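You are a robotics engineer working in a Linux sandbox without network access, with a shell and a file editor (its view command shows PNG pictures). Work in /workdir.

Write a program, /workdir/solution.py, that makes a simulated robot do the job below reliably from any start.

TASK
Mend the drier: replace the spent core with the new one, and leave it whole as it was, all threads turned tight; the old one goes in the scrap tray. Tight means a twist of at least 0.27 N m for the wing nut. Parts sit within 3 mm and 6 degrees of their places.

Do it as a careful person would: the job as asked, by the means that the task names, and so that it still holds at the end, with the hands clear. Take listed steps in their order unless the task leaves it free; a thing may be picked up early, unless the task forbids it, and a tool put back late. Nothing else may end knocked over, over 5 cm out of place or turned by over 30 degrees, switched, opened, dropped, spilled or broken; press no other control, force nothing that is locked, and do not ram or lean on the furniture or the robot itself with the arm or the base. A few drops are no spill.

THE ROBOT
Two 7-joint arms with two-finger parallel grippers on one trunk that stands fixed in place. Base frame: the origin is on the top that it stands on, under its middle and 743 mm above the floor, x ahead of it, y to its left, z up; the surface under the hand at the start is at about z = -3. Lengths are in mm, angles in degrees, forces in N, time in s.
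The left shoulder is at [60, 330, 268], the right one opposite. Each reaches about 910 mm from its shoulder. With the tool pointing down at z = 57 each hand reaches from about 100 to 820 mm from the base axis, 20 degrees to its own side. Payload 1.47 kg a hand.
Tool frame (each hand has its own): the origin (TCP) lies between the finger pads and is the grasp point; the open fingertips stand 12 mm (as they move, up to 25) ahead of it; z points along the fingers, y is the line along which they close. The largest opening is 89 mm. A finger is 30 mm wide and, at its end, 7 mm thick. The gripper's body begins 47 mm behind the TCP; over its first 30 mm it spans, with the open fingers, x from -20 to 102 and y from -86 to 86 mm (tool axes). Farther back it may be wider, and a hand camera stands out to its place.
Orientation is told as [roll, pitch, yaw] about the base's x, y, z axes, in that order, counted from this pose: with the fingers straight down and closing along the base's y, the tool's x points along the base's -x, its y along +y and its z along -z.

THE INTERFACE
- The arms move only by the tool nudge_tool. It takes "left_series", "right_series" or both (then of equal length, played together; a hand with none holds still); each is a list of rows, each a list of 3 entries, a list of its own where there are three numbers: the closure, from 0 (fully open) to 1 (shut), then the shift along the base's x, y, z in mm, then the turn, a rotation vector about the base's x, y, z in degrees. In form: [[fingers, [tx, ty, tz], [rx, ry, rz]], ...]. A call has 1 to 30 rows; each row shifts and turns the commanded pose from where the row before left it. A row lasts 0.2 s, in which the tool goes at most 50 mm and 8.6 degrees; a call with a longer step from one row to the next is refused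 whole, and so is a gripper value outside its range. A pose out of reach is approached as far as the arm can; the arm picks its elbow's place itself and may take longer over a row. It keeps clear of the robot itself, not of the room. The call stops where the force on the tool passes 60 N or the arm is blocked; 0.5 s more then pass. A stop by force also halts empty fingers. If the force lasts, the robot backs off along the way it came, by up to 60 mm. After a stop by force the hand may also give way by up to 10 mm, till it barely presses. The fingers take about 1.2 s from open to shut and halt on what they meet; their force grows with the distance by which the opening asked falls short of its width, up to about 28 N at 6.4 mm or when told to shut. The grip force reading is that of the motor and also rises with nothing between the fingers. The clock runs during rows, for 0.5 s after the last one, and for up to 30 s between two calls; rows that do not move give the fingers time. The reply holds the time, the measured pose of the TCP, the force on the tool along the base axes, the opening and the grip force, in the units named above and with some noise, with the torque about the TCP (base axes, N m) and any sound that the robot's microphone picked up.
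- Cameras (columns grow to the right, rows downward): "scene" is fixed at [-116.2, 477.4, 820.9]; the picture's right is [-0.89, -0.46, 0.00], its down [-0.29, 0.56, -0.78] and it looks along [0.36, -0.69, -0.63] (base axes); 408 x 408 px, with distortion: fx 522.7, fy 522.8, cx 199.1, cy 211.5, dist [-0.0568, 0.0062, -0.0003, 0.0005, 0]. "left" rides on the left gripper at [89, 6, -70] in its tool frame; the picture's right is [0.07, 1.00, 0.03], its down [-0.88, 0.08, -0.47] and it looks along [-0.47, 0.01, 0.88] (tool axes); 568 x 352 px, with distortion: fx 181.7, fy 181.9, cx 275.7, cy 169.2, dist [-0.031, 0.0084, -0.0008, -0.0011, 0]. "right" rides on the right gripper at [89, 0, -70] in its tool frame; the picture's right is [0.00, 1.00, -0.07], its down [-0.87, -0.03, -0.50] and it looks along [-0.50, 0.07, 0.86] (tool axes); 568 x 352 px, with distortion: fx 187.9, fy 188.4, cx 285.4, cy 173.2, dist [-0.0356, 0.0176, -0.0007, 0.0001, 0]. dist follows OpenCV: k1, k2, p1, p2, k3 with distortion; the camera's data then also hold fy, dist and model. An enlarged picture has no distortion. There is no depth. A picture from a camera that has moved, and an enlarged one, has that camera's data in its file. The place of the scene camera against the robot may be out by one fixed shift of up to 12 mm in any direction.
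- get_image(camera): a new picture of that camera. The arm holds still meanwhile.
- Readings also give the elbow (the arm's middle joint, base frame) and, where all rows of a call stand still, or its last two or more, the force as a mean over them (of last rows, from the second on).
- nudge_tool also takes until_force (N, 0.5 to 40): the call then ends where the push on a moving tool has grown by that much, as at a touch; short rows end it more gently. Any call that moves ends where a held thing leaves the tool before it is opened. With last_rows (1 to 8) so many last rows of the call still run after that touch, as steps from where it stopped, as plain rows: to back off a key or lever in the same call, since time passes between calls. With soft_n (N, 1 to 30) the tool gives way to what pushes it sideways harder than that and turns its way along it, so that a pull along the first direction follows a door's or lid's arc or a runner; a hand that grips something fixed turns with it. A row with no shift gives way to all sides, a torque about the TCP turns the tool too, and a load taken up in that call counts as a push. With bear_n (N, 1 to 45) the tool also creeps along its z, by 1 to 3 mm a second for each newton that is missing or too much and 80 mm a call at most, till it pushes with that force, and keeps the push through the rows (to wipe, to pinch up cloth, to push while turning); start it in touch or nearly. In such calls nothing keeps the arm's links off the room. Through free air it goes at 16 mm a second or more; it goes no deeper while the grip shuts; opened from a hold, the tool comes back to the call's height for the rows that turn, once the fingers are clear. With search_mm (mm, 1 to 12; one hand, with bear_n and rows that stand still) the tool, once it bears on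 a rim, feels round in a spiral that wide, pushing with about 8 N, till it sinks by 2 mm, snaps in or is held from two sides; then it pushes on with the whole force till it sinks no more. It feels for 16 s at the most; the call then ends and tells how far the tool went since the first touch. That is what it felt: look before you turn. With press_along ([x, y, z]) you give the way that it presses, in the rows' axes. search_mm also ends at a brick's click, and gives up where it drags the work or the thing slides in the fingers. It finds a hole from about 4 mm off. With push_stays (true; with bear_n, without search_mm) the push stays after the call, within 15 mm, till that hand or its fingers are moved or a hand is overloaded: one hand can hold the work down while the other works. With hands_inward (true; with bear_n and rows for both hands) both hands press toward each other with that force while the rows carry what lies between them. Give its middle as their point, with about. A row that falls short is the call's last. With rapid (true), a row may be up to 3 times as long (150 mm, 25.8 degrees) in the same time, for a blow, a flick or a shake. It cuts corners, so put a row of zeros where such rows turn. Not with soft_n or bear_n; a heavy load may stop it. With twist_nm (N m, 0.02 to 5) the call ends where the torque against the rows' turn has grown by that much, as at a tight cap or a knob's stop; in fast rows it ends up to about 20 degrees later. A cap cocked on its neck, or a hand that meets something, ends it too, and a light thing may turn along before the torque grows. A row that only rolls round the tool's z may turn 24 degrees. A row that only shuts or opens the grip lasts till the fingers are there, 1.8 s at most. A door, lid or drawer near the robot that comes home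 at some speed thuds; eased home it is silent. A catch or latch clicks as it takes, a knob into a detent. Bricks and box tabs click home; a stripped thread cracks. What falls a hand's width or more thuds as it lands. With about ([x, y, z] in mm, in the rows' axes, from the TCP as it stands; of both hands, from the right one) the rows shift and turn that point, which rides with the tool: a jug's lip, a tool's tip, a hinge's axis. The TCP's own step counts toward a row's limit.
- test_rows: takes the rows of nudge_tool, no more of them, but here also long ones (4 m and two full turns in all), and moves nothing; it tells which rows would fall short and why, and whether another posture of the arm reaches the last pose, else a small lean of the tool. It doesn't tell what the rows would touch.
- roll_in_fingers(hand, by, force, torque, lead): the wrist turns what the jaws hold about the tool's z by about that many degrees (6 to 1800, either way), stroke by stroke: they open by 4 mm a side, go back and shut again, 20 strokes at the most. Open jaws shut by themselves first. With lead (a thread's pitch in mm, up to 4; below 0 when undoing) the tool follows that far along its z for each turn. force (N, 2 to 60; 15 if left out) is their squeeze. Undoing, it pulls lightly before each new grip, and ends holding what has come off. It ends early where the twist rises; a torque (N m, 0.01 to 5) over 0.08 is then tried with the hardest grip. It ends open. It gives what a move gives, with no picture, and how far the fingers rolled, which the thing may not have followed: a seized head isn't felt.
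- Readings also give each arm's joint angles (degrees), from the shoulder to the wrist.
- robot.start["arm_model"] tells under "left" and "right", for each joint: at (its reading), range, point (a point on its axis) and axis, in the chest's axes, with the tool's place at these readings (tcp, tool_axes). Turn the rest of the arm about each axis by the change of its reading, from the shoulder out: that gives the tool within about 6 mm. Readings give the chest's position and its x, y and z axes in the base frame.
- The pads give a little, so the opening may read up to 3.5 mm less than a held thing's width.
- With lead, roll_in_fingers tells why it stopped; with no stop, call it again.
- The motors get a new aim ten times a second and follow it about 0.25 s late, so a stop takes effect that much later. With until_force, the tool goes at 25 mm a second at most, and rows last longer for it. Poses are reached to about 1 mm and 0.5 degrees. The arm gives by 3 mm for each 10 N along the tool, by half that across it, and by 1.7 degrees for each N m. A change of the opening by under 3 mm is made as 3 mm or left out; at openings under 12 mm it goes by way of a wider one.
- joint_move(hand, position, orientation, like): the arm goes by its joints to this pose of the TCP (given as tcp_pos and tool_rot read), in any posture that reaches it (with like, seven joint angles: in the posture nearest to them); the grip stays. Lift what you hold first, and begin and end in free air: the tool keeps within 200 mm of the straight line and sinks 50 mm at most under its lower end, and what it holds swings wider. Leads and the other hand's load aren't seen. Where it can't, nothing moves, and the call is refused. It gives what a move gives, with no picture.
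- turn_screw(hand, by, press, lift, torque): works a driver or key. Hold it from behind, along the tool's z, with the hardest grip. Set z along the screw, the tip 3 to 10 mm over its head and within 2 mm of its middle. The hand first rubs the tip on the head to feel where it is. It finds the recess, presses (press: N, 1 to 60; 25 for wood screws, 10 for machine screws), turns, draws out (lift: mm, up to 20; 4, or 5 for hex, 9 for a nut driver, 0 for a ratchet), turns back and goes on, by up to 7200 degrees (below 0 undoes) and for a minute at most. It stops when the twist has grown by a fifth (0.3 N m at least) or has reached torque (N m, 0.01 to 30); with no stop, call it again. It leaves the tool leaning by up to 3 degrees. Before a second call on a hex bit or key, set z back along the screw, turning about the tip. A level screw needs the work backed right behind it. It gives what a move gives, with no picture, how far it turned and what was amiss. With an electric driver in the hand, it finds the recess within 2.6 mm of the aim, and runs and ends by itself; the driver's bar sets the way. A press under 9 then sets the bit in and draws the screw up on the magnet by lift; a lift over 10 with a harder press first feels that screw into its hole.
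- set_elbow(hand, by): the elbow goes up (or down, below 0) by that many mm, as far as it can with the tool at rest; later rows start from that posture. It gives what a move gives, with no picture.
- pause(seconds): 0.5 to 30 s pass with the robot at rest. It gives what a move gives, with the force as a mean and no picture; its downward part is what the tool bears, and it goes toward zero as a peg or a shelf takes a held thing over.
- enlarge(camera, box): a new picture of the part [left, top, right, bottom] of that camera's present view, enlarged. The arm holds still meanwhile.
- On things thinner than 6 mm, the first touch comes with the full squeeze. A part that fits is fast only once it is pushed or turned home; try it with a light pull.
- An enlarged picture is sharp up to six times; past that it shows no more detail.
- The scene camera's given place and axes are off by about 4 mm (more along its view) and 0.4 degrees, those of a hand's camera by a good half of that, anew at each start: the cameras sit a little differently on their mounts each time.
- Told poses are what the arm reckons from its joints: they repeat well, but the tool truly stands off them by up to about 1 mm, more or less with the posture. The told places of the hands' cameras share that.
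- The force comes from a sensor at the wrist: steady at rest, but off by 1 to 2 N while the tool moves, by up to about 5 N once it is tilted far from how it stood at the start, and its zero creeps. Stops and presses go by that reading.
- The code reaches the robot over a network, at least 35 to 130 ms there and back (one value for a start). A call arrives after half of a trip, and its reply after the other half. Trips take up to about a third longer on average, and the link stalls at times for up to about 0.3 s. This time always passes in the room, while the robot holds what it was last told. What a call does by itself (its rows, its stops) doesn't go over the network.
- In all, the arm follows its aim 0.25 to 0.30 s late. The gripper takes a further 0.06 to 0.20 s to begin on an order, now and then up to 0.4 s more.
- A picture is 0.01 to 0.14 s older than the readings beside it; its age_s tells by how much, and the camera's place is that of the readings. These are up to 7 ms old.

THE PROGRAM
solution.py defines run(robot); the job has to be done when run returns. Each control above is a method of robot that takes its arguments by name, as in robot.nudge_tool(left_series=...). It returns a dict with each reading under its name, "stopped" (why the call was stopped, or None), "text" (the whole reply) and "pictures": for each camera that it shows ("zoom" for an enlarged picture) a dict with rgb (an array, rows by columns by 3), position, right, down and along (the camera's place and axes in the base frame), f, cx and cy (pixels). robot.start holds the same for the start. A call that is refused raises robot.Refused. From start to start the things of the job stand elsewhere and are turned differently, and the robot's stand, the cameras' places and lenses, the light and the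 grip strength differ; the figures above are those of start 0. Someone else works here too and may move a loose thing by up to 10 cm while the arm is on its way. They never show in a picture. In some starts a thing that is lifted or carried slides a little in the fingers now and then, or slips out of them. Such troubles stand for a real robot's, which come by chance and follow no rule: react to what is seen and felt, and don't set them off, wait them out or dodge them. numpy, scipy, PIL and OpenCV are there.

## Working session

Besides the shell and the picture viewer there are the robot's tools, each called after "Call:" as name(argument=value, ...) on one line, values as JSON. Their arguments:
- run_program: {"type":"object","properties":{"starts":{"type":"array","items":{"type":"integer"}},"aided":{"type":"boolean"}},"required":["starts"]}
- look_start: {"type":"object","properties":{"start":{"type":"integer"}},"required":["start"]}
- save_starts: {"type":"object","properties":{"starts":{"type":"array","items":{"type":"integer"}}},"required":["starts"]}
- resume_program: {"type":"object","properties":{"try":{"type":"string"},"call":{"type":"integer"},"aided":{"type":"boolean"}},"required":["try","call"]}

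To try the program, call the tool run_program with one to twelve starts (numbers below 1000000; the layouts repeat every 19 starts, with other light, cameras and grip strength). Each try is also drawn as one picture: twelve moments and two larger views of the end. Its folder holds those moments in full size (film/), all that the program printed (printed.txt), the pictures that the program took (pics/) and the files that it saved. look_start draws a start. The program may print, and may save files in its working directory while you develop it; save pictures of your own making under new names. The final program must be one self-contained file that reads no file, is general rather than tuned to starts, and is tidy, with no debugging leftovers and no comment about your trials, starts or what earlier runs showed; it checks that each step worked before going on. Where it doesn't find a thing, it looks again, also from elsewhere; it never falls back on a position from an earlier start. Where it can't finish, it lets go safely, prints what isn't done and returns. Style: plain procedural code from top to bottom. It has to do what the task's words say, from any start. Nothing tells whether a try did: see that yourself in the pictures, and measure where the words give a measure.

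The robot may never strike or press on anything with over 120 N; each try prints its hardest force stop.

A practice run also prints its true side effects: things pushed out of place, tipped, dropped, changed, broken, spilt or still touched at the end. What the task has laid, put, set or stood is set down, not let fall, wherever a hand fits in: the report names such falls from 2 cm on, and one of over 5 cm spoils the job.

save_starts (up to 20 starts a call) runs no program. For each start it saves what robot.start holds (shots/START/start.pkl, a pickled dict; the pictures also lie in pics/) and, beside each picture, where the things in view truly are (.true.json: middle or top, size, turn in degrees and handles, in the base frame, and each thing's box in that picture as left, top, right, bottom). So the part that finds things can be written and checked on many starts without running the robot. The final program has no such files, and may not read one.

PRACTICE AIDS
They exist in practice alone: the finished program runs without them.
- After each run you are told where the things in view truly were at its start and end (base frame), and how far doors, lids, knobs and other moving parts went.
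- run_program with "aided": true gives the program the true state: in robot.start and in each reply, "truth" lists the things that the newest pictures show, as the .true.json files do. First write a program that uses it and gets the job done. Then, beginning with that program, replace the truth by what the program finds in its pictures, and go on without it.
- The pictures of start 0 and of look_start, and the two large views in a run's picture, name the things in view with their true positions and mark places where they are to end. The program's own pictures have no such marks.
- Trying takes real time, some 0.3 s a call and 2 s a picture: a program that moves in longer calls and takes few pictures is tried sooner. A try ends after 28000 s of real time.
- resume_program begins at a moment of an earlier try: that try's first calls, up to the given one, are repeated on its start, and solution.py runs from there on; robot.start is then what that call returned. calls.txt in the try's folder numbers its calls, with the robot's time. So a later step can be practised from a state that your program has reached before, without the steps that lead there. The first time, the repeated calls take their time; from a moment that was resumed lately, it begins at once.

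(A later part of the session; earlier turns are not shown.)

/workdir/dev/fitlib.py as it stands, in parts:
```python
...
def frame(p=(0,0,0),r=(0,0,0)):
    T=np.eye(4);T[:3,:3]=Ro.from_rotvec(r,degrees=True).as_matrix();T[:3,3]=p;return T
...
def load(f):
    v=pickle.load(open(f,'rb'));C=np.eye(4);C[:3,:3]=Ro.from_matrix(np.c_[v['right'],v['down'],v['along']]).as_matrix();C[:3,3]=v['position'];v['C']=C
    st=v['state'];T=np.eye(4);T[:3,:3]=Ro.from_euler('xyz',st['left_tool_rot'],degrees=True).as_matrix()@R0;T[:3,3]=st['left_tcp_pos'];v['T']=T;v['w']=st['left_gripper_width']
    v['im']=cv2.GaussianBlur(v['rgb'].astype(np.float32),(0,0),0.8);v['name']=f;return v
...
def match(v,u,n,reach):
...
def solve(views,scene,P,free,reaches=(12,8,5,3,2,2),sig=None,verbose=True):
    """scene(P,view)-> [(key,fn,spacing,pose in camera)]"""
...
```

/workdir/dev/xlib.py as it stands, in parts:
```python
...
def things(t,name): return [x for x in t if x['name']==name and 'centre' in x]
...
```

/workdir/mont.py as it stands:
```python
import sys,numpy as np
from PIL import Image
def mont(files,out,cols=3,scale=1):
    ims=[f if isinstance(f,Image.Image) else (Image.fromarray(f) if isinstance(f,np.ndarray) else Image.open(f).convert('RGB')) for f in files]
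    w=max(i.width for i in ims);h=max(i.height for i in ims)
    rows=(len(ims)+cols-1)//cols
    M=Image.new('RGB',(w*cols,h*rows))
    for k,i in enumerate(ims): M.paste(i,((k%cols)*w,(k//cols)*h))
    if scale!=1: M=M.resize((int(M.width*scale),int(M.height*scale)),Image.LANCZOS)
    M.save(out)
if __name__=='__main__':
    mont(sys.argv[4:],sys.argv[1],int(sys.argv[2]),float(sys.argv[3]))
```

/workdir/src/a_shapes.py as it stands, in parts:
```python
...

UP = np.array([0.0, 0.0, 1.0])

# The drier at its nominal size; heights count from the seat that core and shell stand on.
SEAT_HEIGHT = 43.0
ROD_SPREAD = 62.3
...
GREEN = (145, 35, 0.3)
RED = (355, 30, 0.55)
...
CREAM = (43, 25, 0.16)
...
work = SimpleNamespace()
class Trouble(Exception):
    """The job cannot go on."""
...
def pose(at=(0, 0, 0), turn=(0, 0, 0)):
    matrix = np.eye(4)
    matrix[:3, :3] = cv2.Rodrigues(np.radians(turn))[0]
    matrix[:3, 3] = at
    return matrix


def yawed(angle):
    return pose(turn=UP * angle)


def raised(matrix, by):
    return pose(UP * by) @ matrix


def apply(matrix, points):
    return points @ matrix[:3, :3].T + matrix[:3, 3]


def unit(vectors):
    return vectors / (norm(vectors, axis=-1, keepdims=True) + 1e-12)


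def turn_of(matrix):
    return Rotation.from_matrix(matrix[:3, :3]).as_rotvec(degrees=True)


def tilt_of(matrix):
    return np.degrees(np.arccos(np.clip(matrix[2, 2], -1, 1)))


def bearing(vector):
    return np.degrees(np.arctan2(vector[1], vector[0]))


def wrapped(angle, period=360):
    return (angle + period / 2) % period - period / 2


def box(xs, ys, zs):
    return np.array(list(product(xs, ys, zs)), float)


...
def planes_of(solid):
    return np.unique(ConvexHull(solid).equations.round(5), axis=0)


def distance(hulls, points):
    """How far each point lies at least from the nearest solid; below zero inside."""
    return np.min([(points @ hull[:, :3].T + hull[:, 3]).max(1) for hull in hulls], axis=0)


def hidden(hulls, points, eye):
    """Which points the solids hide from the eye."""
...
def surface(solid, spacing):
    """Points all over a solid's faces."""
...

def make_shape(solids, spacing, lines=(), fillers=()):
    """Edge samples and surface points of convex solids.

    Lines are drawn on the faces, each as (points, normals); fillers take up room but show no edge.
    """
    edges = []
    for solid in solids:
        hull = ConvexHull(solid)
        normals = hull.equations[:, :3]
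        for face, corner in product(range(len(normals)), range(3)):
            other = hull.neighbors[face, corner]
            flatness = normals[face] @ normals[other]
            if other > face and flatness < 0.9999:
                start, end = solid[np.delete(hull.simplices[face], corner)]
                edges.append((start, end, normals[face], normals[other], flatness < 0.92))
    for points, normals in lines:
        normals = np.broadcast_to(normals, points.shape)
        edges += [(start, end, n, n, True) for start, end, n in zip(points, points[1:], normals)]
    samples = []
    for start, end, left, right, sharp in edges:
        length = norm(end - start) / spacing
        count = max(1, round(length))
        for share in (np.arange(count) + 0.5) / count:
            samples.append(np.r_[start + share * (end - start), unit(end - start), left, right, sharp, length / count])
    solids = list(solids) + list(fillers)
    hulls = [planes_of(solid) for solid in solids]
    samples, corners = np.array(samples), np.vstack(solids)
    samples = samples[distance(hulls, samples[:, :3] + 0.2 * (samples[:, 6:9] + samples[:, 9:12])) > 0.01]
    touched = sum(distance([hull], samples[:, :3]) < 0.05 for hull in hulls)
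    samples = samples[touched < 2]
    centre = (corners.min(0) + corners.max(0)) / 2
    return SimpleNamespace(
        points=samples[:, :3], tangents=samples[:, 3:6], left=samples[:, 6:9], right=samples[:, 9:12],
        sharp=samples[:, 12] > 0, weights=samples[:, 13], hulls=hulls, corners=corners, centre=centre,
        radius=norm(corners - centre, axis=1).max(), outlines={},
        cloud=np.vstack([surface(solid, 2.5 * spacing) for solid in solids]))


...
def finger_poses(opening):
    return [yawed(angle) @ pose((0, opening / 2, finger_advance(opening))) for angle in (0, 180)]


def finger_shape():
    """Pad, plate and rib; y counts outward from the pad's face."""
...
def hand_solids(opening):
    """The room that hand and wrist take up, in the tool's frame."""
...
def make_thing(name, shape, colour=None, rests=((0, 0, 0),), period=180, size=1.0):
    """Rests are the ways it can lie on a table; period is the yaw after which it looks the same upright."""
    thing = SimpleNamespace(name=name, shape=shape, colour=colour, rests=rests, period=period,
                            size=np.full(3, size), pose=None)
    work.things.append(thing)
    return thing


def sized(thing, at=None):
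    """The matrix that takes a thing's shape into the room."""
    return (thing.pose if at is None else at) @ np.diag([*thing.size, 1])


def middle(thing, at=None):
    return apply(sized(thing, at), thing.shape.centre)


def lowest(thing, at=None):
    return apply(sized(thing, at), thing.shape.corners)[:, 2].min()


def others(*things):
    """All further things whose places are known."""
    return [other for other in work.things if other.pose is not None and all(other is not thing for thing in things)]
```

```bash
cd /workdir && python3 - <<'E'
s=open('src/a_shapes.py').read()
old=s[s.index("    edges = []\n    for solid in solids:"):s.index("    centre = (corners.min(0)")]
new='''    edges = []
    for solid in solids:
        hull = ConvexHull(solid)
        normals = hull.equations[:, :3]
        for face, corner in product(range(len(normals)), range(3)):
            other = hull.neighbors[face, corner]
            flatness = normals[face] @ normals[other]
            if other > face and flatness < 0.9999:
                start, end = solid[np.delete(hull.simplices[face], corner)]
                edges += edge_samples(start, end, normals[face], normals[other], flatness < 0.92, spacing)
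    solids = list(solids) + list(fillers)
    hulls, corners, samples = [planes_of(solid) for solid in solids], np.vstack(solids), np.array(edges)
    samples = samples[sum(distance([hull], samples[:, :3]) < 0.1 for hull in hulls) < 2]
    for points, normals in lines:
        for start, end, normal in zip(points, points[1:], np.broadcast_to(normals, points.shape)):
            samples = np.vstack([samples] + edge_samples(start, end, normal, normal, True, spacing))
'''
s=s.replace(old,new)
s=s.replace('''def make_shape(''','''def edge_samples(start, end, left, right, sharp, spacing):
    """Rows of point, tangent, the normals of both faces, sharpness and weight along an edge."""
    length = norm(end - start) / spacing
    count = max(1, round(length))
    return [np.r_[start + share * (end - start), unit(end - start), left, right, sharp, length / count]
            for share in (np.arange(count) + 0.5) / count]


def make_shape(''')
open('src/a_shapes.py','w').write(s)
E
cat > src/b_vision.py <<'E'


# ---------------------------------------------------------------- seeing

def camera_pose(picture):
    matrix = pose(picture["position"])
    matrix[:3, :3] = Rotation.from_matrix(np.c_[picture["right"], picture["down"], picture["along"]]).as_matrix()
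    return matrix


def lens_of(picture):
    return SimpleNamespace(focal=np.array([picture["f"], picture.get("fy", picture["f"])]),
                           centre=np.array([picture["cx"], picture["cy"]]),
                           dist=picture.get("dist"), size=np.array(picture["rgb"].shape[1::-1]))


def project(lens, points):
    """Pixels of points that are given in the camera's frame."""
    flat = points[..., :2] / np.maximum(points[..., 2:], 5)
    if lens.dist is not None:
        k1, k2, p1, p2, k3 = lens.dist
        r2 = np.minimum((flat ** 2).sum(-1, keepdims=True), 4.5)
        flat = flat * (1 + r2 * (k1 + r2 * (k2 + r2 * k3)) + 2 * flat @ [[p2], [p1]]) + r2 * [p2, p1]
    return lens.centre + lens.focal * flat


def in_picture(lens, pixels):
    return ((pixels > 3) & (pixels < lens.size - 4)).all(-1)


def make_view(picture, opening):
    """A picture with the tool's pose, the fingers in it and the pixels that the hand leaves free."""
    tool = camera_pose(picture) @ inv(work.told_mount)
    view = SimpleNamespace(tool=tool, lens=lens_of(picture), maps={},
                           image=cv2.GaussianBlur(picture["rgb"].astype(np.float32), (0, 0), 0.8),
                           free=np.ones(picture["rgb"].shape[:2], np.uint8))
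    view.fingers = [SimpleNamespace(shape=work.finger, size=np.ones(3), pose=tool @ at) for at in finger_poses(opening)]
    for solid in hand_solids(opening)[:9]:
        pixels = project(view.lens, apply(inv(work.mount), solid)).astype(np.int32)
        cv2.fillConvexPoly(view.free, cv2.convexHull(pixels), 0)
    return view


def to_camera(view):
    return inv(view.tool @ work.mount)


def outline(shape, eye):
    """Numbers of the edge samples that show from the eye, which is given in the shape's frame."""
    rays = eye - shape.points
    left, right = (rays * shape.left).sum(1) > 0, (rays * shape.right).sum(1) > 0
    chosen = np.flatnonzero((left != right) | (shape.sharp & left))
    return chosen[~hidden(shape.hulls, shape.points[chosen], eye)]


def in_sight(view, points, things):
    """Which points of the room are in the picture and not behind one of the things."""
    eye = (view.tool @ work.mount)[:3, 3]
    seen = in_picture(view.lens, project(view.lens, apply(to_camera(view), points)))
    for thing in things:
        off_ray = norm(np.cross(unit(points - eye), middle(thing) - eye), axis=1)
        near = np.flatnonzero(seen & (off_ray < thing.shape.radius * thing.size.max()))
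        if len(near):
            back = inv(sized(thing))
            seen[near] = ~hidden(thing.shape.hulls, apply(back, points[near]), apply(back, eye))
    return seen


def edge_pixels(view, matrix, points, tangents):
    """Pixels of edge samples and the edges' normals in the picture."""
    pixels = project(view.lens, apply(matrix, points))
    along = unit(project(view.lens, apply(matrix, points + 0.05 * tangents)) - pixels)
    return pixels, along[:, ::-1] * [-1, 1]


def match_edges(view, thing, reach):
    """For each visible edge sample, the likeliest edge of the picture within reach pixels."""
    shape, matrix = thing.shape, to_camera(view) @ sized(thing)
    chosen = outline(shape, inv(matrix)[:3, 3])
    in_front = [other for other in others() + view.fingers if other is not thing]
    chosen = chosen[in_sight(view, apply(sized(thing), shape.points[chosen]), in_front)]
    if len(chosen) < 5:
        return None
    pixels, normals = edge_pixels(view, matrix, shape.points[chosen], shape.tangents[chosen])
    offsets = np.arange(-reach - 1, reach + 1.1, 0.5)
    profile = 0
    for aside in (-3, -1.5, 0, 1.5, 3):
        grid = (pixels + aside * normals[:, ::-1] * [-1, 1])[:, None] + normals[:, None] * offsets[:, None]
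        profile += cv2.remap(view.image, grid.astype(np.float32), None, cv2.INTER_LINEAR, borderMode=cv2.BORDER_REPLICATE)
    slope = norm(profile[:, 2:] - profile[:, :-2], axis=2) / 5
    before, here, after, offsets = slope[:, :-2], slope[:, 1:-1], slope[:, 2:], offsets[2:-2]
    peak = (here > before) & (here >= after)
    best = np.arange(len(chosen)), (peak * here / (here + 10) * np.exp(-(offsets / reach) ** 2)).argmax(1)
    between = 0.25 * (before - after)[best] / np.minimum((before - 2 * here + after)[best], -1e-6)
    found = pixels + normals * (offsets[best[1]] + np.clip(between, -0.25, 0.25))[:, None]
    return SimpleNamespace(view=view, thing=thing, points=shape.points[chosen], normals=normals, found=found,
                           weights=shape.weights[chosen], trust=(peak * here ** 2 / (here ** 2 + 25))[best])


def misses(matches):
    return np.concatenate([
        ((project(m.view.lens, apply(to_camera(m.view) @ sized(m.thing), m.points)) - m.found) * m.normals).sum(1)
        for m in matches])


def adjust(pairs, place, spreads, reaches):
    """Bring things onto the edges in views, given as pairs; returns the share of the edges that fit.

    place(numbers) sets the poses; the numbers are expected at zero, give or take their spreads.
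    """
    numbers, prior = np.zeros(len(spreads)), np.diag(8 / np.square(spreads))
    for reach in reaches:
        place(numbers)
        matches = [match for match in (match_edges(view, thing, reach) for view, thing in pairs) if match]
        if not matches:
            return 0.0
        weights = np.concatenate([match.weights for match in matches])
        trust = np.concatenate([match.trust for match in matches])
        miss, rates = misses(matches), []
        for nudge in 1e-3 * np.eye(len(numbers)):
            place(numbers + nudge)
            rates.append((misses(matches) - miss) / 1e-3)
        rates, step = np.array(rates), 0 * numbers
        for _ in range(6):
            pull = rates * weights * trust / (1 + ((miss + step @ rates) * 3 / reach) ** 2) ** 2
            step = -np.linalg.solve(pull @ rates.T + prior, pull @ miss + prior @ numbers)
        numbers += step
    place(numbers)
    return weights[(abs(miss + step @ rates) < 1.3) & (trust > 0.25)].sum() / (weights.sum() + 5)


def fit(thing, views, spreads=(10, 10, 10, 10, 10, 10), reaches=(8, 6, 4, 3, 2.5), axes=np.eye(4)):
    """Refine a thing's pose; spreads are for shifts along the axes and for turns round them."""
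    pivot = axes.copy()
    pivot[:3, 3] = middle(thing)
    start = inv(pivot) @ thing.pose

    def place(numbers):
        thing.pose = pivot @ pose(numbers[:3], numbers[3:]) @ start

    return adjust([(view, thing) for view in views], place, spreads, reaches)


def fit_with_size(thing, views, stretches, reaches=(10, 8, 6, 4, 3, 2.5)):
    """Refine place, yaw and size of a thing on the table; each stretch is a way in which it may grow."""
    start, size = thing.pose, thing.size

    def place(numbers):
        thing.pose = start @ pose((*numbers[:2], 0), UP * numbers[2])
        thing.size = size + numbers[3:] @ np.array(stretches) / 100

    return adjust([(view, thing) for view in views], place, [20, 20, 10] + [5] * len(stretches), reaches)


def edge_maps(view, shrink):
    """For eight directions, how well an edge runs that way near each pixel of the shrunk picture."""
    if shrink not in view.maps:
        image = cv2.resize(view.image, None, fx=1 / shrink, fy=1 / shrink, interpolation=cv2.INTER_AREA)
        slope = (cv2.Sobel(image, -1, 1, 0) + 1j * cv2.Sobel(image, -1, 0, 1)) / 8
        doubled = (slope ** 2).sum(2) / ((abs(slope) ** 2).sum(2) + 12)
        maps = np.array([np.maximum((doubled * np.exp(-0.25j * np.pi * k)).real, 0) ** 2 for k in range(8)], np.float32)
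        view.maps[shrink] = np.array([cv2.GaussianBlur(one, (0, 0), 0.8) for one in maps - maps.mean(0)])
    return view.maps[shrink]


def colour_map(view, colour):
    """How much each pixel looks like the colour, the table counting as grey; no colour means grey."""
    if colour not in view.maps:
        hue, saturation, value = cv2.split(cv2.cvtColor(view.image / work.grey, cv2.COLOR_RGB2HSV))
        if colour is None:
            like = np.clip(2 - saturation / 0.14, 0, 1)
        else:
            like = np.clip(3 - 2 * abs(wrapped(hue - colour[0])) / colour[1], 0, 1)
            like *= np.clip(2 * saturation / colour[2] - 0.7, 0, 1) * (value > 0.15)
        view.maps[colour] = cv2.GaussianBlur(like, (0, 0), 1)
    return view.maps[colour]


def sketch(shape, eye):
    """A few edge samples that stand for the outline as seen from about there."""
    key = (*(7 * unit(eye - shape.centre)).round(), round(3 * np.log(norm(eye - shape.centre))))
    if key not in shape.outlines:
        chosen = outline(shape, eye)
        lengths = np.cumsum(np.r_[0, shape.weights[chosen]])
        picks = np.searchsorted(lengths, (np.arange(64) + 0.5) / 64 * lengths[-1]) - 1
        shape.outlines[key] = chosen[picks] if len(chosen) else chosen
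    return shape.outlines[key]


def likeness(thing, views, at, shifts, grain):
    """How well edges and colour bear out the thing at a pose under each shift; grain is the slack in mm."""
    shape, edges, colours, seen = thing.shape, 0, 0, np.full(len(shifts), 24.0)
    for view in views:
        matrix = to_camera(view) @ sized(thing, at)
        depth = apply(matrix, shape.centre)[2]
        if depth < 40:
            continue
        chosen = sketch(shape, inv(matrix)[:3, 3])
        points, inward = shape.points[chosen], -unit(shape.left[chosen] + shape.right[chosen])
        pixels, normals = edge_pixels(view, matrix, points, shape.tangents[chosen])
        inward = project(view.lens, apply(matrix, points + 2 * inward)) - pixels
        way = (np.arctan2(normals[:, 1], normals[:, 0]) * 8 / np.pi).round().astype(int) % 8
        pixels = project(view.lens, apply(matrix, points) + (shifts @ to_camera(view)[:3, :3].T)[:, None])
        inside = in_picture(view.lens, pixels)
        column, row = np.clip(pixels + 0.5 + inward, 0, view.lens.size - 1).astype(int).transpose(2, 0, 1)
        inside &= view.free[row, column] > 0
        colours += (colour_map(view, thing.colour)[row, column] * inside).sum(1)
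        shrink = int(np.clip(round(grain * view.lens.focal[0] / depth / 2.5), 1, 8))
        maps = edge_maps(view, shrink)
        last = np.array(maps.shape[:0:-1]) - 1
        column, row = np.clip((pixels + 0.5) / shrink, 0, last).astype(int).transpose(2, 0, 1)
        edges += (maps[way, row, column] * inside).sum(1)
        seen += np.where(inside.any(1), 0.7 * inside.sum(1) + 0.3 * len(chosen), 0)
    return edges / seen * (0.15 + np.minimum(1.3 * colours / seen, 0.85))


def grain_of(thing):
    return max(2.0, thing.shape.radius / 16)


def search(thing, views, starts, span):
    """Shift each start pose level by up to span; returns (likeness, pose), the best first."""
    grain = grain_of(thing)
    steps = grain * np.arange(-np.ceil(span / grain), np.ceil(span / grain) + 1)
    shifts, found = box(steps, steps, [0]), []
    for start in starts:
        scores = likeness(thing, views, start, shifts, grain)
        found.append((scores.max(), pose(shifts[scores.argmax()]) @ start))
    return sorted(found, key=lambda pair: -pair[0])


def resting(thing, turn, place, floor):
    """The pose of a thing that is turned so and lies with its middle over the place."""
    at = pose(np.r_[place[:2] - middle(thing, turn)[:2], 0]) @ turn
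    return raised(at, floor - lowest(thing, at))


def rest_poses(thing, rests, place, floor):
    """The thing in each of the rests and at each yaw that looks different."""
    poses = []
    for rest in rests:
        period = thing.period if norm(rest) in (0, 180) else 360
        poses += [resting(thing, yawed(yaw) @ pose(turn=rest), place, floor) for yaw in np.arange(0, max(period, 1), 12)]
    return poses


def likely_places(thing, views, height, centre, span, count):
    """The places round the centre, clear of known things, where the views show most of the thing's colour."""
    steps = np.arange(-span, span + 1, 8.0)
    places = box(centre[0] + steps, centre[1] + steps, [work.table + height])
    votes, seen = 0, 0.5
    for view in views:
        like = colour_map(view, thing.colour)
        if thing.colour is None:
            like = like * edge_maps(view, 1).max(0)
        blur = 0.25 * thing.shape.radius * view.lens.focal[0] / (view.tool[2, 3] + 70 - work.table - height)
        pixels = project(view.lens, apply(to_camera(view), places))
        column, row = np.clip(pixels, 0, view.lens.size - 1).astype(int).T
        sight = in_sight(view, places, others(thing)) & (view.free[row, column] > 0)
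        votes, seen = votes + sight * np.sqrt(cv2.GaussianBlur(like * view.free, (0, 0), blur)[row, column]), seen + sight
    votes, chosen = votes / seen, []
    for other in others(thing):
        votes[distance(other.shape.hulls, apply(inv(sized(other)), places)) < 0] = 0
    while len(chosen) < count and votes.max() > 0.1:
        chosen.append(places[votes.argmax()])
        votes[norm(places - chosen[-1], axis=1) < 15 + 0.4 * thing.shape.radius] = 0
    return chosen


def sweep(thing, views, rests, centre, span, count, floor=0.0):
    """Search the table round the centre for a thing; returns (likeness, pose) for each likely place."""
    found = []
    height = floor + min(thing.shape.centre[2] * thing.size[2], 35 if len(rests) > 1 else 130)
    for place in likely_places(thing, views, height, centre, span, count):
        starts = rest_poses(thing, rests, place, work.table + floor)
        found.append(search(thing, views, starts, 12 + 0.25 * thing.shape.radius)[0])
    return sorted(found, key=lambda pair: -pair[0])
E
cat > dev/off.py <<'E'
"""offline harness: exec the src files, load saved pictures"""
import pickle,glob,sys,time
sys.path.insert(0,'/workdir')
from mont import mont
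for _f in sorted(glob.glob('/workdir/src/*.py')): exec(compile(open(_f).read(),_f,'exec'))
np.set_printoptions(precision=1,suppress=True,linewidth=200)
def toolof(st):
    T=pose(st['left_tcp_pos']);T[:3,:3]=Rotation.from_euler('xyz',st['left_tool_rot'],degrees=True).as_matrix()@np.diag([-1.,1,-1]);return T
def loadviews(files,reset=True):
    P=[pickle.load(open(f,'rb')) for f in files]
    if reset:
        work.things=[];work.finger=finger_shape();work.told_mount=inv(toolof(P[0]['state']))@camera_pose(P[0]);work.mount=work.told_mount.copy();work.table=-5.
    V=[make_view(p,p['state']['left_gripper_width']) for p in P]
    for v,p in zip(V,P): v.truth=p.get('truth');v.rgb=p['rgb']
    return V
def truth(V):
    T={}
    for v in V:
        for t in v.truth or []:
            if 'centre' in t: T.setdefault(t['name'],{})[t['centre'][1]]=t
    return {k:[x[j] for j in sorted(x)] for k,x in T.items()}
def overlay(v,things=None,z=1):
    im=(255*(np.clip(v.image,0,255)/255)**0.75).astype(np.uint8)
    if z!=1: im=cv2.resize(im,None,fx=z,fy=z)
    for t in (others() if things is None else things):
        m=match_edges(v,t,3)
        if not m: continue
        u=project(v.lens,apply(to_camera(v)@sized(t),m.points));ok=(abs(misses([m]))<1.3)&(m.trust>.25)
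        for a,o in zip(u,ok):
            x,y=np.round((a+.5)*z-.5).astype(int);im[y:y+1,x:x+1]=(0,255,255) if o else (255,0,255)
    return im
def desc(t,at=None):
    at=t.pose if at is None else at
    return '%s %s foot %.1f yaw %.1f tilt %.1f size %s'%(t.name,middle(t,at),at[2,3],bearing(at[:3,0]),tilt_of(at),(t.size*100))
E
cat > dev/t3.py <<'E'
from off import *
t0=time.time();SH={k:globals()[k+'_shape']() for k in 'nut shell core plate base tray leaflet'.split()};print(time.time()-t0,{k:(len(s.points),len(s.cloud),round(s.radius)) for k,s in SH.items()})
out=[]
for st in (10,1004,11,3):
    V=loadviews(['/workdir/runs/010_start%d/sv%d.pkl'%(st,i) for i in range(4)]);T=truth(V)
    work.grey=np.median(np.vstack([v.image[:170].reshape(-1,3) for v in V]),0);print('==',st,work.grey)
    for name,key,col,per,fl,cnt,tn,sz in (('shell','shell',GREEN,180,41,3,'drier shell',.95),('tray','tray',RED,90,0,3,'scrap tray',.97),('leaflet','leaflet',None,180,0,12,'leaflet',1.),('core','core',CREAM,0,0,25,'new core',.95)):
        t0=time.time();th=make_thing(name,SH[key],col,period=per,size=sz)
        F=sweep(th,V,th.rests,(300,-100),500,cnt,fl);th.pose=F[0][1];t1=time.time()
        print([(round(float(s),2),middle(th,p)[:2].round()) for s,p in F[:4]])
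        q=fit_with_size(th,V,np.eye(3) if name=='tray' else [[1,1,1]])
        print('  ',desc(th),'q %.2f'%q,'t %.1f %.1f'%(t1-t0,time.time()-t1),[(t['centre'],t['yaw'],t['size']) for t in T.get(tn,[])])
        if name=='shell': b=make_thing('base',SH['base'],size=th.size[0]);b.pose=th.pose
    out+=[overlay(v) for v in (V[0],V[2],V[3])]
mont(out,'/tmp/m.png',3)
E
cd dev && python3 t3.py
```

```text
0.8010761737823486 {'nut': (870, 725, 23), 'shell': (3464, 2548, 88), 'core': (2112, 1602, 50), 'plate': (1360, 1558, 27), 'base': (6408, 5481, 138), 'tray': (1216, 2402, 108), 'leaflet': (688, 3997, 265)}
== 10 [107. 113. 114.]
[(0.16, array([ 149., -113.])), (0.16, array([ 152., -112.])), (0.13, array([ 153., -110.]))]
   shell [ 150.5 -111.   109.5] foot 36.0 yaw 82.6 tilt 0.0 size [97. 97. 97.] q 0.79 t 0.8 0.1 [([152.0, -111.0, 110.0], -97.0, [145.0, 70.0, 141.0])]
[(0.3, array([133., 152.])), (0.3, array([136., 149.])), (0.2, array([123., 174.]))]
   tray [136.8 151.   11.5] foot -5.0 yaw 24.1 tilt 0.0 size [91.3 98.5 94.3] q 0.66 t 0.4 0.1 []
[(0.2, array([ 390., -381.])), (0.18, array([ 376., -368.])), (0.13, array([ 355., -387.])), (0.12, array([ 361., -397.]))]
   leaflet [ 384.7 -385.6  129.2] foot -5.0 yaw 60.5 tilt 0.0 size [101.6 101.6 101.6] q 0.53 t 1.5 0.1 []
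[(0.09, array([649.,  69.])), (0.09, array([648.,  69.])), (0.06, array([ 761., -111.])), (0.06, array([ 770., -136.]))]
   core [648.8  71.1  35. ] foot -5.8 yaw 0.2 tilt 0.0 size [94.3 94.3 94.3] q 0.33 t 0.5 0.1 [([46.0, -218.0, 39.0], -98.0, [51.0, 51.0, 83.0])]
== 1004 [155.  144.2 140.7]
[(0.12, array([272., -94.])), (0.12, array([277., -95.])), (0.03, array([ 437., -357.]))]
   shell [274.2 -93.3 109.2] foot 36.0 yaw 88.9 tilt 0.0 size [96.6 96.6 96.6] q 0.72 t 0.8 0.1 [([275.0, -93.0, 108.0], -91.0, [148.0, 72.0, 145.0])]
[(0.26, array([329., 184.])), (0.2, array([333., 200.])), (0.19, array([336., 160.]))]
   tray [333.2 184.3  12.2] foot -5.0 yaw 85.1 tilt 0.0 size [108.  89.  98.] q 0.71 t 0.4 0.2 []
[(0.21, array([ 523., -288.])), (0.17, array([763., -55.])), (0.13, array([ 530., -325.])), (0.13, array([ 522., -243.]))]
   leaflet [ 529.2 -296.   129.2] foot -5.0 yaw 82.5 tilt 0.0 size [101.6 101.6 101.6] q 0.77 t 1.4 0.1 []
[(0.31, array([ 256., -302.])), (0.14, array([762., 400.])), (0.14, array([761., 401.])), (0.13, array([745., 128.]))]
   core [ 256.6 -303.3   35.7] foot -5.8 yaw 2.4 tilt 0.0 size [96. 96. 96.] q 0.92 t 0.5 0.1 [([259.0, -305.0, 35.0], -72.0, [52.0, 52.0, 85.0])]
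== 11 [137.8 133.7 130.8]
[(0.1, array([250., -90.])), (0.1, array([248., -91.])), (0.1, array([248., -90.]))]
   shell [246.6 -94.1 101.7] foot 36.0 yaw 87.1 tilt 0.0 size [86.7 86.7 86.7] q 0.80 t 0.7 0.2 [([245.0, -95.0, 95.0], -93.0, [133.0, 65.0, 130.0])]
[(0.4, array([301., 144.])), (0.4, array([304., 167.])), (0.32, array([300., 176.]))]
   tray [301.3 143.6  11.7] foot -5.0 yaw -0.1 tilt 0.0 size [99.9 95.8 95.4] q 0.58 t 0.4 0.2 [([304.0, 161.0, 10.0], -90.0, [161.0, 150.0, 37.0])]
[(0.14, array([ 457., -471.])), (0.14, array([ 775., -159.])), (0.12, array([ 469., -471.])), (0.12, array([ 97., -17.]))]
   leaflet [ 461.5 -476.9  128.7] foot -5.0 yaw 87.5 tilt 0.0 size [101.3 101.3 101.3] q 0.63 t 1.4 0.1 [([457.0, -477.0, 125.0], -93.0, [421.0, 193.0, 266.0])]
[(0.11, array([736., 376.])), (0.08, array([741., 125.])), (0.08, array([759., 391.])), (0.05, array([699., 102.]))]
   core [740.2 374.7  37.5] foot -5.8 yaw -0.3 tilt 0.0 size [100.1 100.1 100.1] q 0.46 t 0.5 0.1 [([96.0, -220.0, 30.0], -114.0, [47.0, 47.0, 76.0])]
== 3 [150.4 153.8 160.6]
[(0.17, array([347., -80.])), (0.16, array([347., -79.])), (0.04, array([336., -54.]))]
   shell [347.5 -80.1 110.1] foot 36.0 yaw 96.4 tilt 0.0 size [97.8 97.8 97.8] q 0.77 t 0.7 0.2 [([347.0, -80.0, 110.0], -83.0, [145.0, 70.0, 141.0])]
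[(0.25, array([437., 192.])), (0.24, array([433., 189.])), (0.12, array([417., 160.]))]
   tray [432.9 183.7  12.2] foot -5.0 yaw 15.6 tilt 0.0 size [ 89.7 108.8  98.2] q 0.67 t 0.4 0.2 []
[(0.15, array([ 682., -403.])), (0.15, array([ 671., -425.])), (0.12, array([ 867., -504.])), (0.1, array([336., 383.]))]
   leaflet [ 688.4 -412.4  123. ] foot -5.0 yaw 90.9 tilt 0.0 size [97. 97. 97.] q 0.56 t 1.4 0.1 []
[(0.23, array([ 334., -219.])), (0.07, array([795., 214.])), (0.06, array([784., 303.])), (0.05, array([763., 419.]))]
   core [ 332.6 -217.6   35.6] foot -5.8 yaw 0.2 tilt 0.0 size [95.8 95.8 95.8] q 0.86 t 0.5 0.1 [([333.0, -217.0, 39.0], -5.0, [51.0, 51.0, 83.0])]
```

View /tmp/m.png

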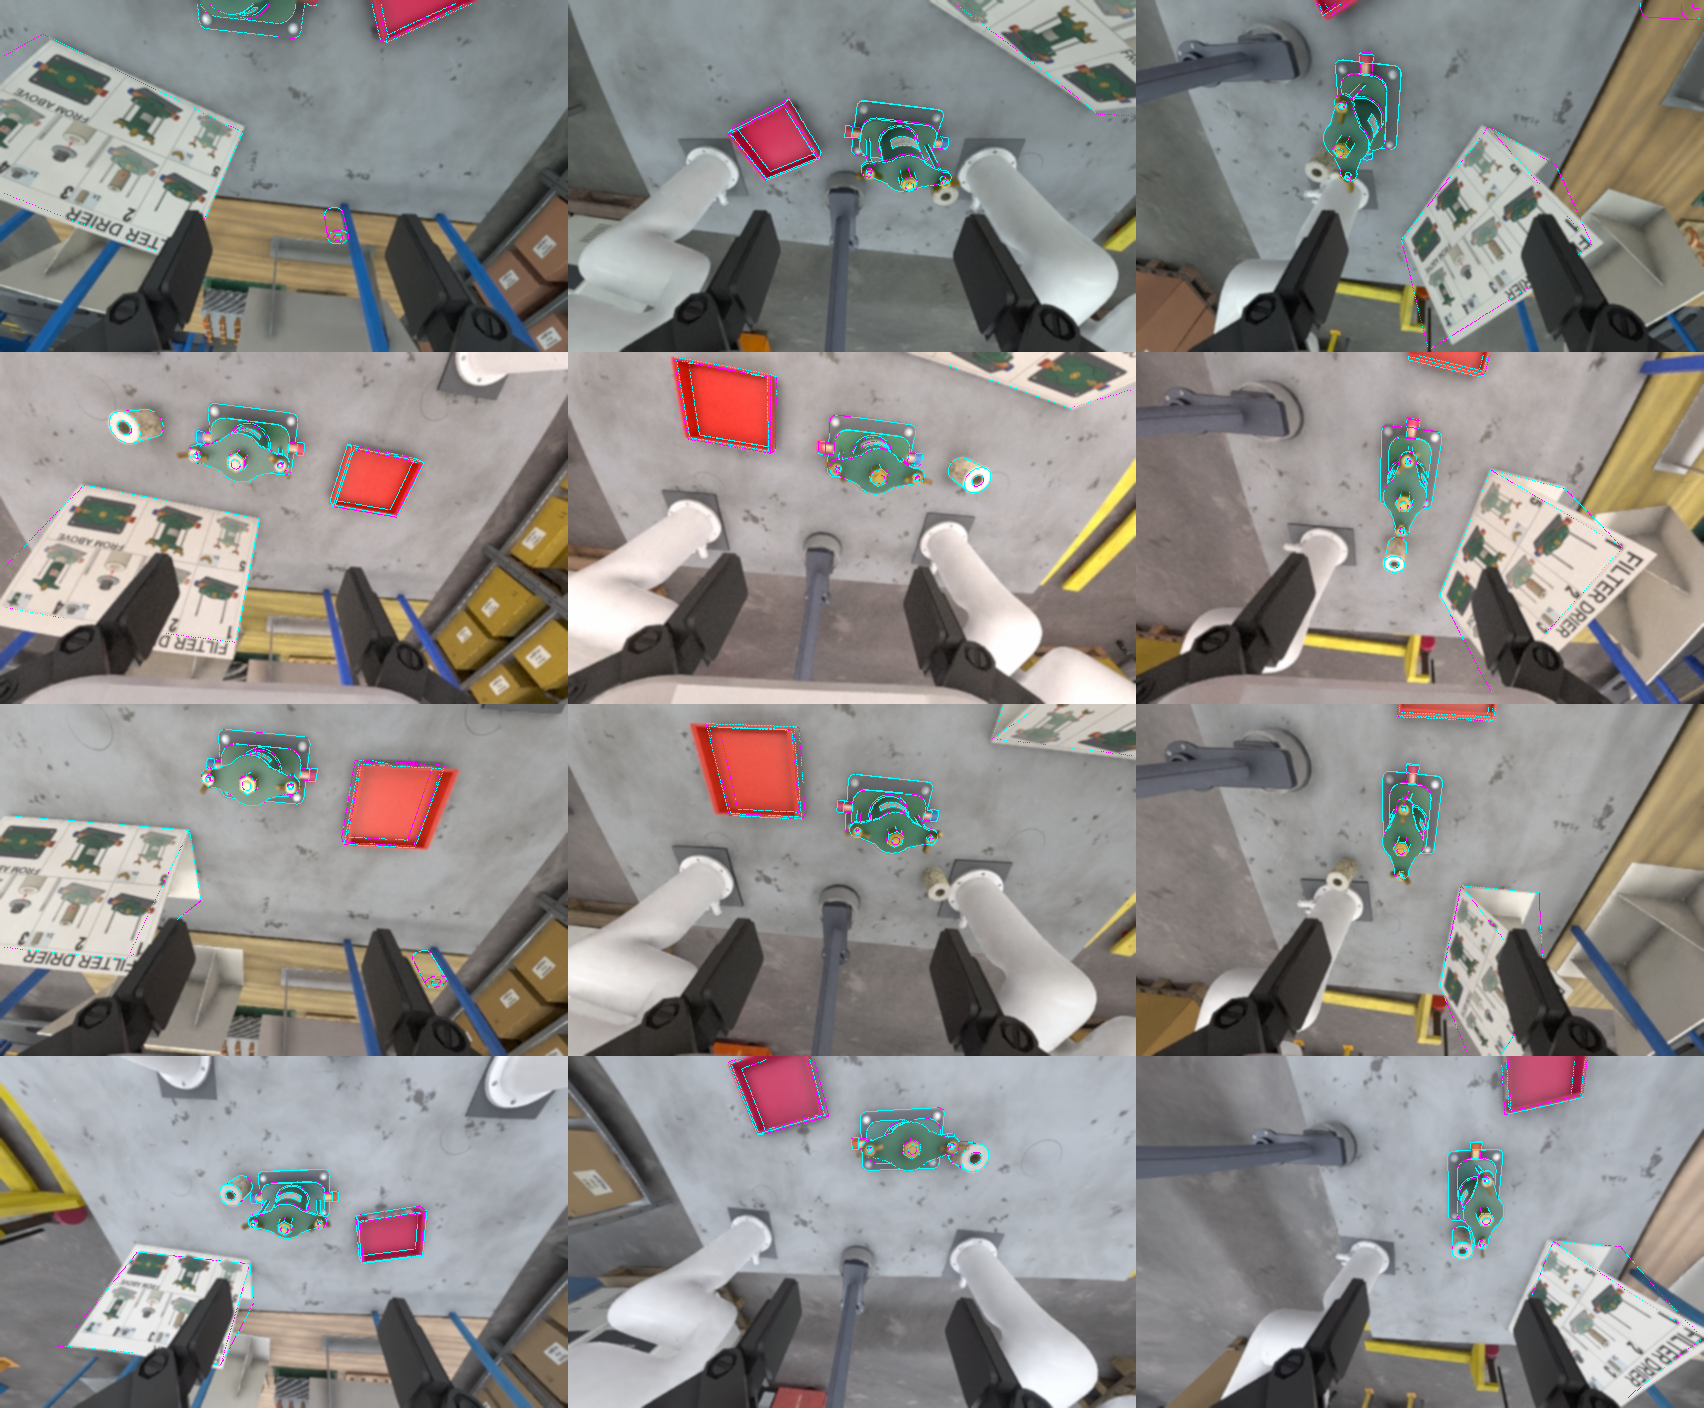

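```bash
cd /workdir && cat > src/c_motion.py <<'E'


# ---------------------------------------------------------------- moving

def note(reading):
    """Take over the left arm's readings; returns why the call was stopped, if it was."""
    turn = Rotation.from_euler("xyz", reading["left_tool_rot"], degrees=True).as_rotvec(degrees=True)
    work.tool = pose(reading["left_tcp_pos"], turn) @ pose(turn=(0, 180, 0))
    work.opening, work.wrist = reading["left_gripper_width"], reading["left_joint angles"][6]
    work.force, work.twist = np.array(reading["left_contact_force"]), reading["left_ft_torque"][2]
    if work.held:
        work.held.pose = work.tool @ work.grip
    return reading.get("stopped")


def row(shift=(0, 0, 0), turn=(0, 0, 0)):
    return [work.closure, [float(x) for x in shift], [float(x) for x in turn]]


def play(rows, **options):
    """Play any number of rows; returns why they were stopped, if they were."""
    for first in range(0, len(rows), 30):
        stopped = note(work.robot.nudge_tool(left_series=rows[first:first + 30], **options))
        if stopped:
            return stopped
    return None


def jaw_row(opening):
    work.closure = float(np.clip(1 - opening / WIDEST, 0, 1))
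    return row()


def set_jaws(opening):
    if abs(opening - WIDEST * (1 - work.closure)) > 1 or opening > work.opening + 3:
        play([jaw_row(opening)])


def pointing_down(at, yaw, lean=(0, 0, 0)):
    return pose(at, lean) @ yawed(yaw) @ pose(turn=(0, 180, 0))


def lean_of(tool):
    return unit(np.cross(-UP, tool[:3, 2])) * (180 - tilt_of(tool))


def yaw_of(tool):
    return bearing(-(pose(turn=-lean_of(tool)) @ tool)[:3, 0])


def wrist_at(tool):
    """The last joint's angle at a pose, reckoned from its present one."""
    swing = bearing(tool[:2, 3] - SHOULDER) - bearing(work.tool[:2, 3] - SHOULDER)
    return wrapped(work.wrist + yaw_of(tool) - yaw_of(work.tool) - swing)


def between(start, end, stride, angle):
    """Poses on the straight way to the end, turning the way round that the wrist allows."""
    shift, lean = end[:3, 3] - start[:3, 3], lean_of(end) - lean_of(start)
    turn = wrist_at(end) - wrist_at(start) + bearing(end[:2, 3] - SHOULDER) - bearing(start[:2, 3] - SHOULDER)
    count = int(max(norm(shift) / stride, (abs(turn) + norm(lean)) / angle)) + 1
    return [pointing_down(start[:3, 3] + share * shift, yaw_of(start) + share * turn, lean_of(start) + share * lean)
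            for share in np.arange(1, count + 1) / count]


def rows_through(corners, stride=40, angle=8):
    rows, last = [], work.tool
    for corner in corners:
        for step in between(last, corner, stride, angle):
            rows.append(row(step[:3, 3] - last[:3, 3], turn_of(step @ inv(last))))
            last = step
    return rows


def in_reach(corners):
    try:
        return "every row is in reach" in work.robot.test_rows(left_series=rows_through(corners, 150, 40))["text"]
    except work.robot.Refused:
        return False


def spin_rows(angle, rise=0.0, pace=23):
    """Rows that roll the tool round its own axis, anticlockwise as seen from above."""
    count = int(abs(angle) / pace) + 1
    return [row(UP * rise / count, UP * angle / count)] * count


def feel_to(target, force):
    """Go slowly to the target; returns why the hand stopped on the way, if it did."""
    return play(rows_through([target], 5, 2), until_force=force)


def settle_on(target):
    """Take out what is left between the tool and a target close by."""
    for _ in range(3):
        if norm(target[:2, 3] - work.tool[:2, 3]) < 0.5 and norm(turn_of(target @ inv(work.tool))) < 0.4:
            return
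        play(rows_through([target], 10, 4))


# ---------------------------------------------------------------- keeping clear

def cells_of(points):
    return tuple(np.clip((points[:, :2] + [300, 900]) / 2, 0, [649, 899]).round().astype(int).T)


def height_map(margin, *left_out):
    """How high things stand over each 2 mm square of the table, with a margin round them."""
    heights = np.full((650, 900), work.table, np.float32)
    for cloud in [work.robot_cloud] + [apply(sized(thing), thing.shape.cloud) for thing in others(*left_out)]:
        np.maximum.at(heights, cells_of(cloud), cloud[:, 2])
    return cv2.dilate(heights, cv2.getStructuringElement(cv2.MORPH_ELLIPSE, (margin + 1, margin + 1)))


def depths(heights, points):
    """How far each point lies under the height map."""
    return heights[cells_of(points)] - points[:, 2]


def hand_cloud(opening):
    opening = 2 * round(opening / 2)
    if opening not in work.hand_clouds:
        work.hand_clouds[opening] = np.vstack([surface(solid, 7) for solid in hand_solids(opening)])
    return work.hand_clouds[opening]


def crowding(maps, points):
    """What it costs to be there, from height maps with growing margins; endless where there is no room."""
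    if depths(maps[0], points).max() > 0:
        return np.inf
    return sum(4 * np.sqrt((depths(heights, points) > -4 * rank).sum()) for rank, heights in enumerate(maps))


def margin_maps(*left_out):
    return [height_map(margin, *left_out) for margin in (4, 10, 20, 34)]


def route(target):
    """The corners of the way to a target: up, across as low as is safe, and down."""
    body = hand_cloud(work.opening)
    if work.held:
        body = np.vstack([body, apply(sized(work.held, work.grip), work.held.shape.cloud)])
    heights = height_map(14, work.held)
    level = 14 + max(step[2, 3] + depths(heights, apply(step, body)).max()
                     for step in [work.tool] + between(work.tool, target, 10, 6))
    return [raised(corner, max(0, level - corner[2, 3])) for corner in (work.tool, target)] + [target]


def travel(target):
    """Go to the target over whatever is in the way; returns whether the hand got there."""
    stopped = play(rows_through(route(target), 22 if work.held else 42))
    if stopped and not work.held:
        raise Trouble("the hand was stopped on its way: " + stopped)
    return not stopped


def best_in_reach(options, corners_of, tries=40):
    """Of (cost, ...) options, the cheapest one whose corners the arm can follow."""
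    for option in sorted(options, key=lambda option: option[0])[:tries]:
        if option[0] < np.inf and in_reach(corners_of(option)):
            return option
    return None


def wrist_cost(tool):
    wrist = wrist_at(tool)
    return np.inf if abs(wrist) > 168 else abs(wrist - work.wrist) / 12 + max(0, abs(wrist) - 140) / 2


def park_right_arm():
    """Take the right arm up and out to its side."""
    rise = max(0.0, 470 - work.robot.start["right_tcp_pos"][2])
    note(work.robot.nudge_tool(right_series=[[0, [0, 0, rise / 8], [0, 0, 0]]] * 8))
    for place in [440, -715, 440], [400, -660, 470], [420, -560, 470]:
        try:
            if not note(work.robot.joint_move(hand="right", position=place, orientation=[0, 0, -45],
                                              like=[120, -10, -165, 85, -3, 85, -90])):
                return
        except work.robot.Refused:
            continue
    raise Trouble("the right arm cannot make room")


# ---------------------------------------------------------------- looking

def wide_view():
    return make_view(work.robot.get_image(camera="left")["pictures"]["left"], work.opening)


def close_view(point, radius):
    """An enlarged picture of a ball round the point."""
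    spot = apply(inv(work.tool @ work.told_mount), point)
    size = work.lens.size
    half = size * np.clip(radius * work.lens.focal[0] * norm(spot) / spot[2] ** 2 / size[1], 1 / 11, 1 / 2)
    centre = np.clip(project(work.lens, spot), half, size - half)
    corners = [int(x) for x in np.r_[centre - half, centre + half]]
    return make_view(work.robot.enlarge(camera="left", box=corners)["pictures"]["zoom"], work.opening)


def view_of(thing, slack=15):
    return close_view(middle(thing), max(0.85 * thing.shape.radius * thing.size[0], 28) + slack)


def look_round(at, take=lambda: [wide_view()]):
    """Views from one place in four directions."""
    set_jaws(WIDEST)
    side = 1 if work.wrist > 0 else -1
    first = pointing_down(at, 135 * side - wrist_at(pointing_down(at, 0)))
    if not in_reach(route(first) + [first @ yawed(270 * side)]):
        return []
    travel(first)
    views = take()
    for _ in range(3):
        play(spin_rows(-90 * side))
        views += take()
    return views


def views_from_above(thing, slack=15, count=2):
    """Close views of a thing from sides that lie well apart."""
    set_jaws(WIDEST)
    maps, centre, views = margin_maps(), middle(thing), []
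    probes = apply(sized(thing), thing.shape.cloud[::len(thing.shape.cloud) // 30])
    options = []
    for yaw, height, back in product(range(0, 360, 30), (65, 130, 220), (0, 80)):
        tool = pointing_down((*centre[:2], probes[:, 2].max() + height), yaw) @ pose((back, 0, 0))
        cost = crowding(maps[1:], apply(tool, hand_cloud(WIDEST)))
        if cost < np.inf:
            sight = in_sight(SimpleNamespace(tool=tool, lens=work.lens), probes, others(thing)).mean()
            options.append((cost + (height + 2 * back) / 4 - 150 * sight, tool, yaw))
    for _ in range(count):
        best = best_in_reach([(cost + wrist_cost(tool), tool, yaw) for cost, tool, yaw in options],
                             lambda option: route(option[1]), 60)
        if best:
            travel(best[1])
            views.append(view_of(thing, slack))
            options = [option for option in options if abs(wrapped(option[2] - best[2])) > 75]
    return views
E
python3 - <<'E'
s=open('/workdir/src/a_shapes.py').read()
s=s.replace('''UP = np.array([0.0, 0.0, 1.0])
''','''UP = np.array([0.0, 0.0, 1.0])
SHOULDER = np.array([60.0, 330.0])
WIDEST = 89.0
''')
open('/workdir/src/a_shapes.py','w').write(s)
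E
python3 - <<'E'
import pickle
for s in list(range(0,21,2))+[1000,1001]:
    d=pickle.load(open('/workdir/shots/%d/start.pkl'%s,'rb'));print(s,d['left_tcp_pos'],d['left_tool_rot'],d['left_joint angles'],d['right_tcp_pos'],d['right_tool_rot'])
E
```

```text
0 [366.5, 138.5, 414.7] [0.0, -0.1, 0.0] [49.1, -20.8, -12.9, 106.2, -4.6, 94.0, -143.3] [419.1, -263.7, 384.8] [0.0, 0.0, 0.0]
2 [373.0, 118.9, 374.5] [0.0, 0.0, 0.0] [54.6, -19.7, -16.4, 111.8, -5.5, 87.3, -140.7] [352.5, -170.8, 432.0] [-0.1, 0.1, -0.1]
4 [373.4, 118.4, 406.3] [0.0, 0.0, 0.0] [49.1, -17.8, -11.9, 105.2, -3.6, 92.2, -142.4] [333.4, -205.7, 452.6] [-0.1, 0.1, 0.0]
6 [362.5, 148.4, 411.7] [0.0, 0.0, 0.1] [55.3, -23.2, -17.8, 108.0, -7.0, 94.2, -141.6] [362.2, -147.1, 394.1] [0.1, 0.0, 0.1]
8 [455.7, 77.5, 383.8] [0.0, 0.1, -0.1] [27.4, -0.6, 5.1, 92.0, 0.1, 88.7, -147.6] [342.5, -191.2, 352.3] [-0.3, -0.1, 0.1]
10 [390.6, -29.6, 332.9] [0.0, 0.0, 0.0] [41.2, 1.8, 6.3, 97.5, -0.2, 80.6, -132.4] [373.3, -419.3, 420.9] [0.0, 0.0, 0.1]
12 [353.7, 169.0, 424.4] [0.0, 0.0, 0.1] [56.7, -26.4, -19.3, 107.8, -8.5, 97.2, -141.7] [373.5, -116.9, 364.5] [0.0, 0.0, 0.1]
14 [379.4, 94.1, 343.9] [0.0, 0.1, 0.0] [48.3, -15.9, -10.1, 114.0, -2.7, 81.8, -141.1] [326.2, -216.1, 375.5] [0.0, 0.0, 0.0]
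16 [384.3, 77.6, 374.6] [0.0, 0.1, 0.1] [45.3, -12.4, -6.4, 105.9, -1.3, 86.5, -140.8] [317.3, -228.9, 385.6] [0.0, 0.0, 0.0]
18 [319.2, 30.4, 366.5] [-0.1, -0.1, 0.1] [35.2, -16.0, 11.7, 110.3, 3.2, 85.2, -133.8] [379.0, -351.4, 393.2] [-0.1, -0.1, -0.2]
20 [391.2, -16.1, 409.2] [0.0, 0.0, 0.0] [40.0, 2.6, 6.5, 84.0, -0.3, 93.4, -133.5] [416.5, -382.7, 357.4] [0.0, 0.0, -0.1]
1000 [345.6, 183.6, 359.8] [0.0, 0.0, -0.1] [68.0, -35.6, -28.0, 122.5, -15.9, 89.8, -135.4] [384.4, -76.0, 352.3] [0.0, 0.0, 0.0]
1001 [380.0, 94.0, 370.2] [-0.1, -0.1, 0.0] [47.2, -15.4, -9.1, 109.3, -2.4, 85.8, -141.4] [354.6, -166.3, 377.8] [0.0, 0.0, -0.1]
```

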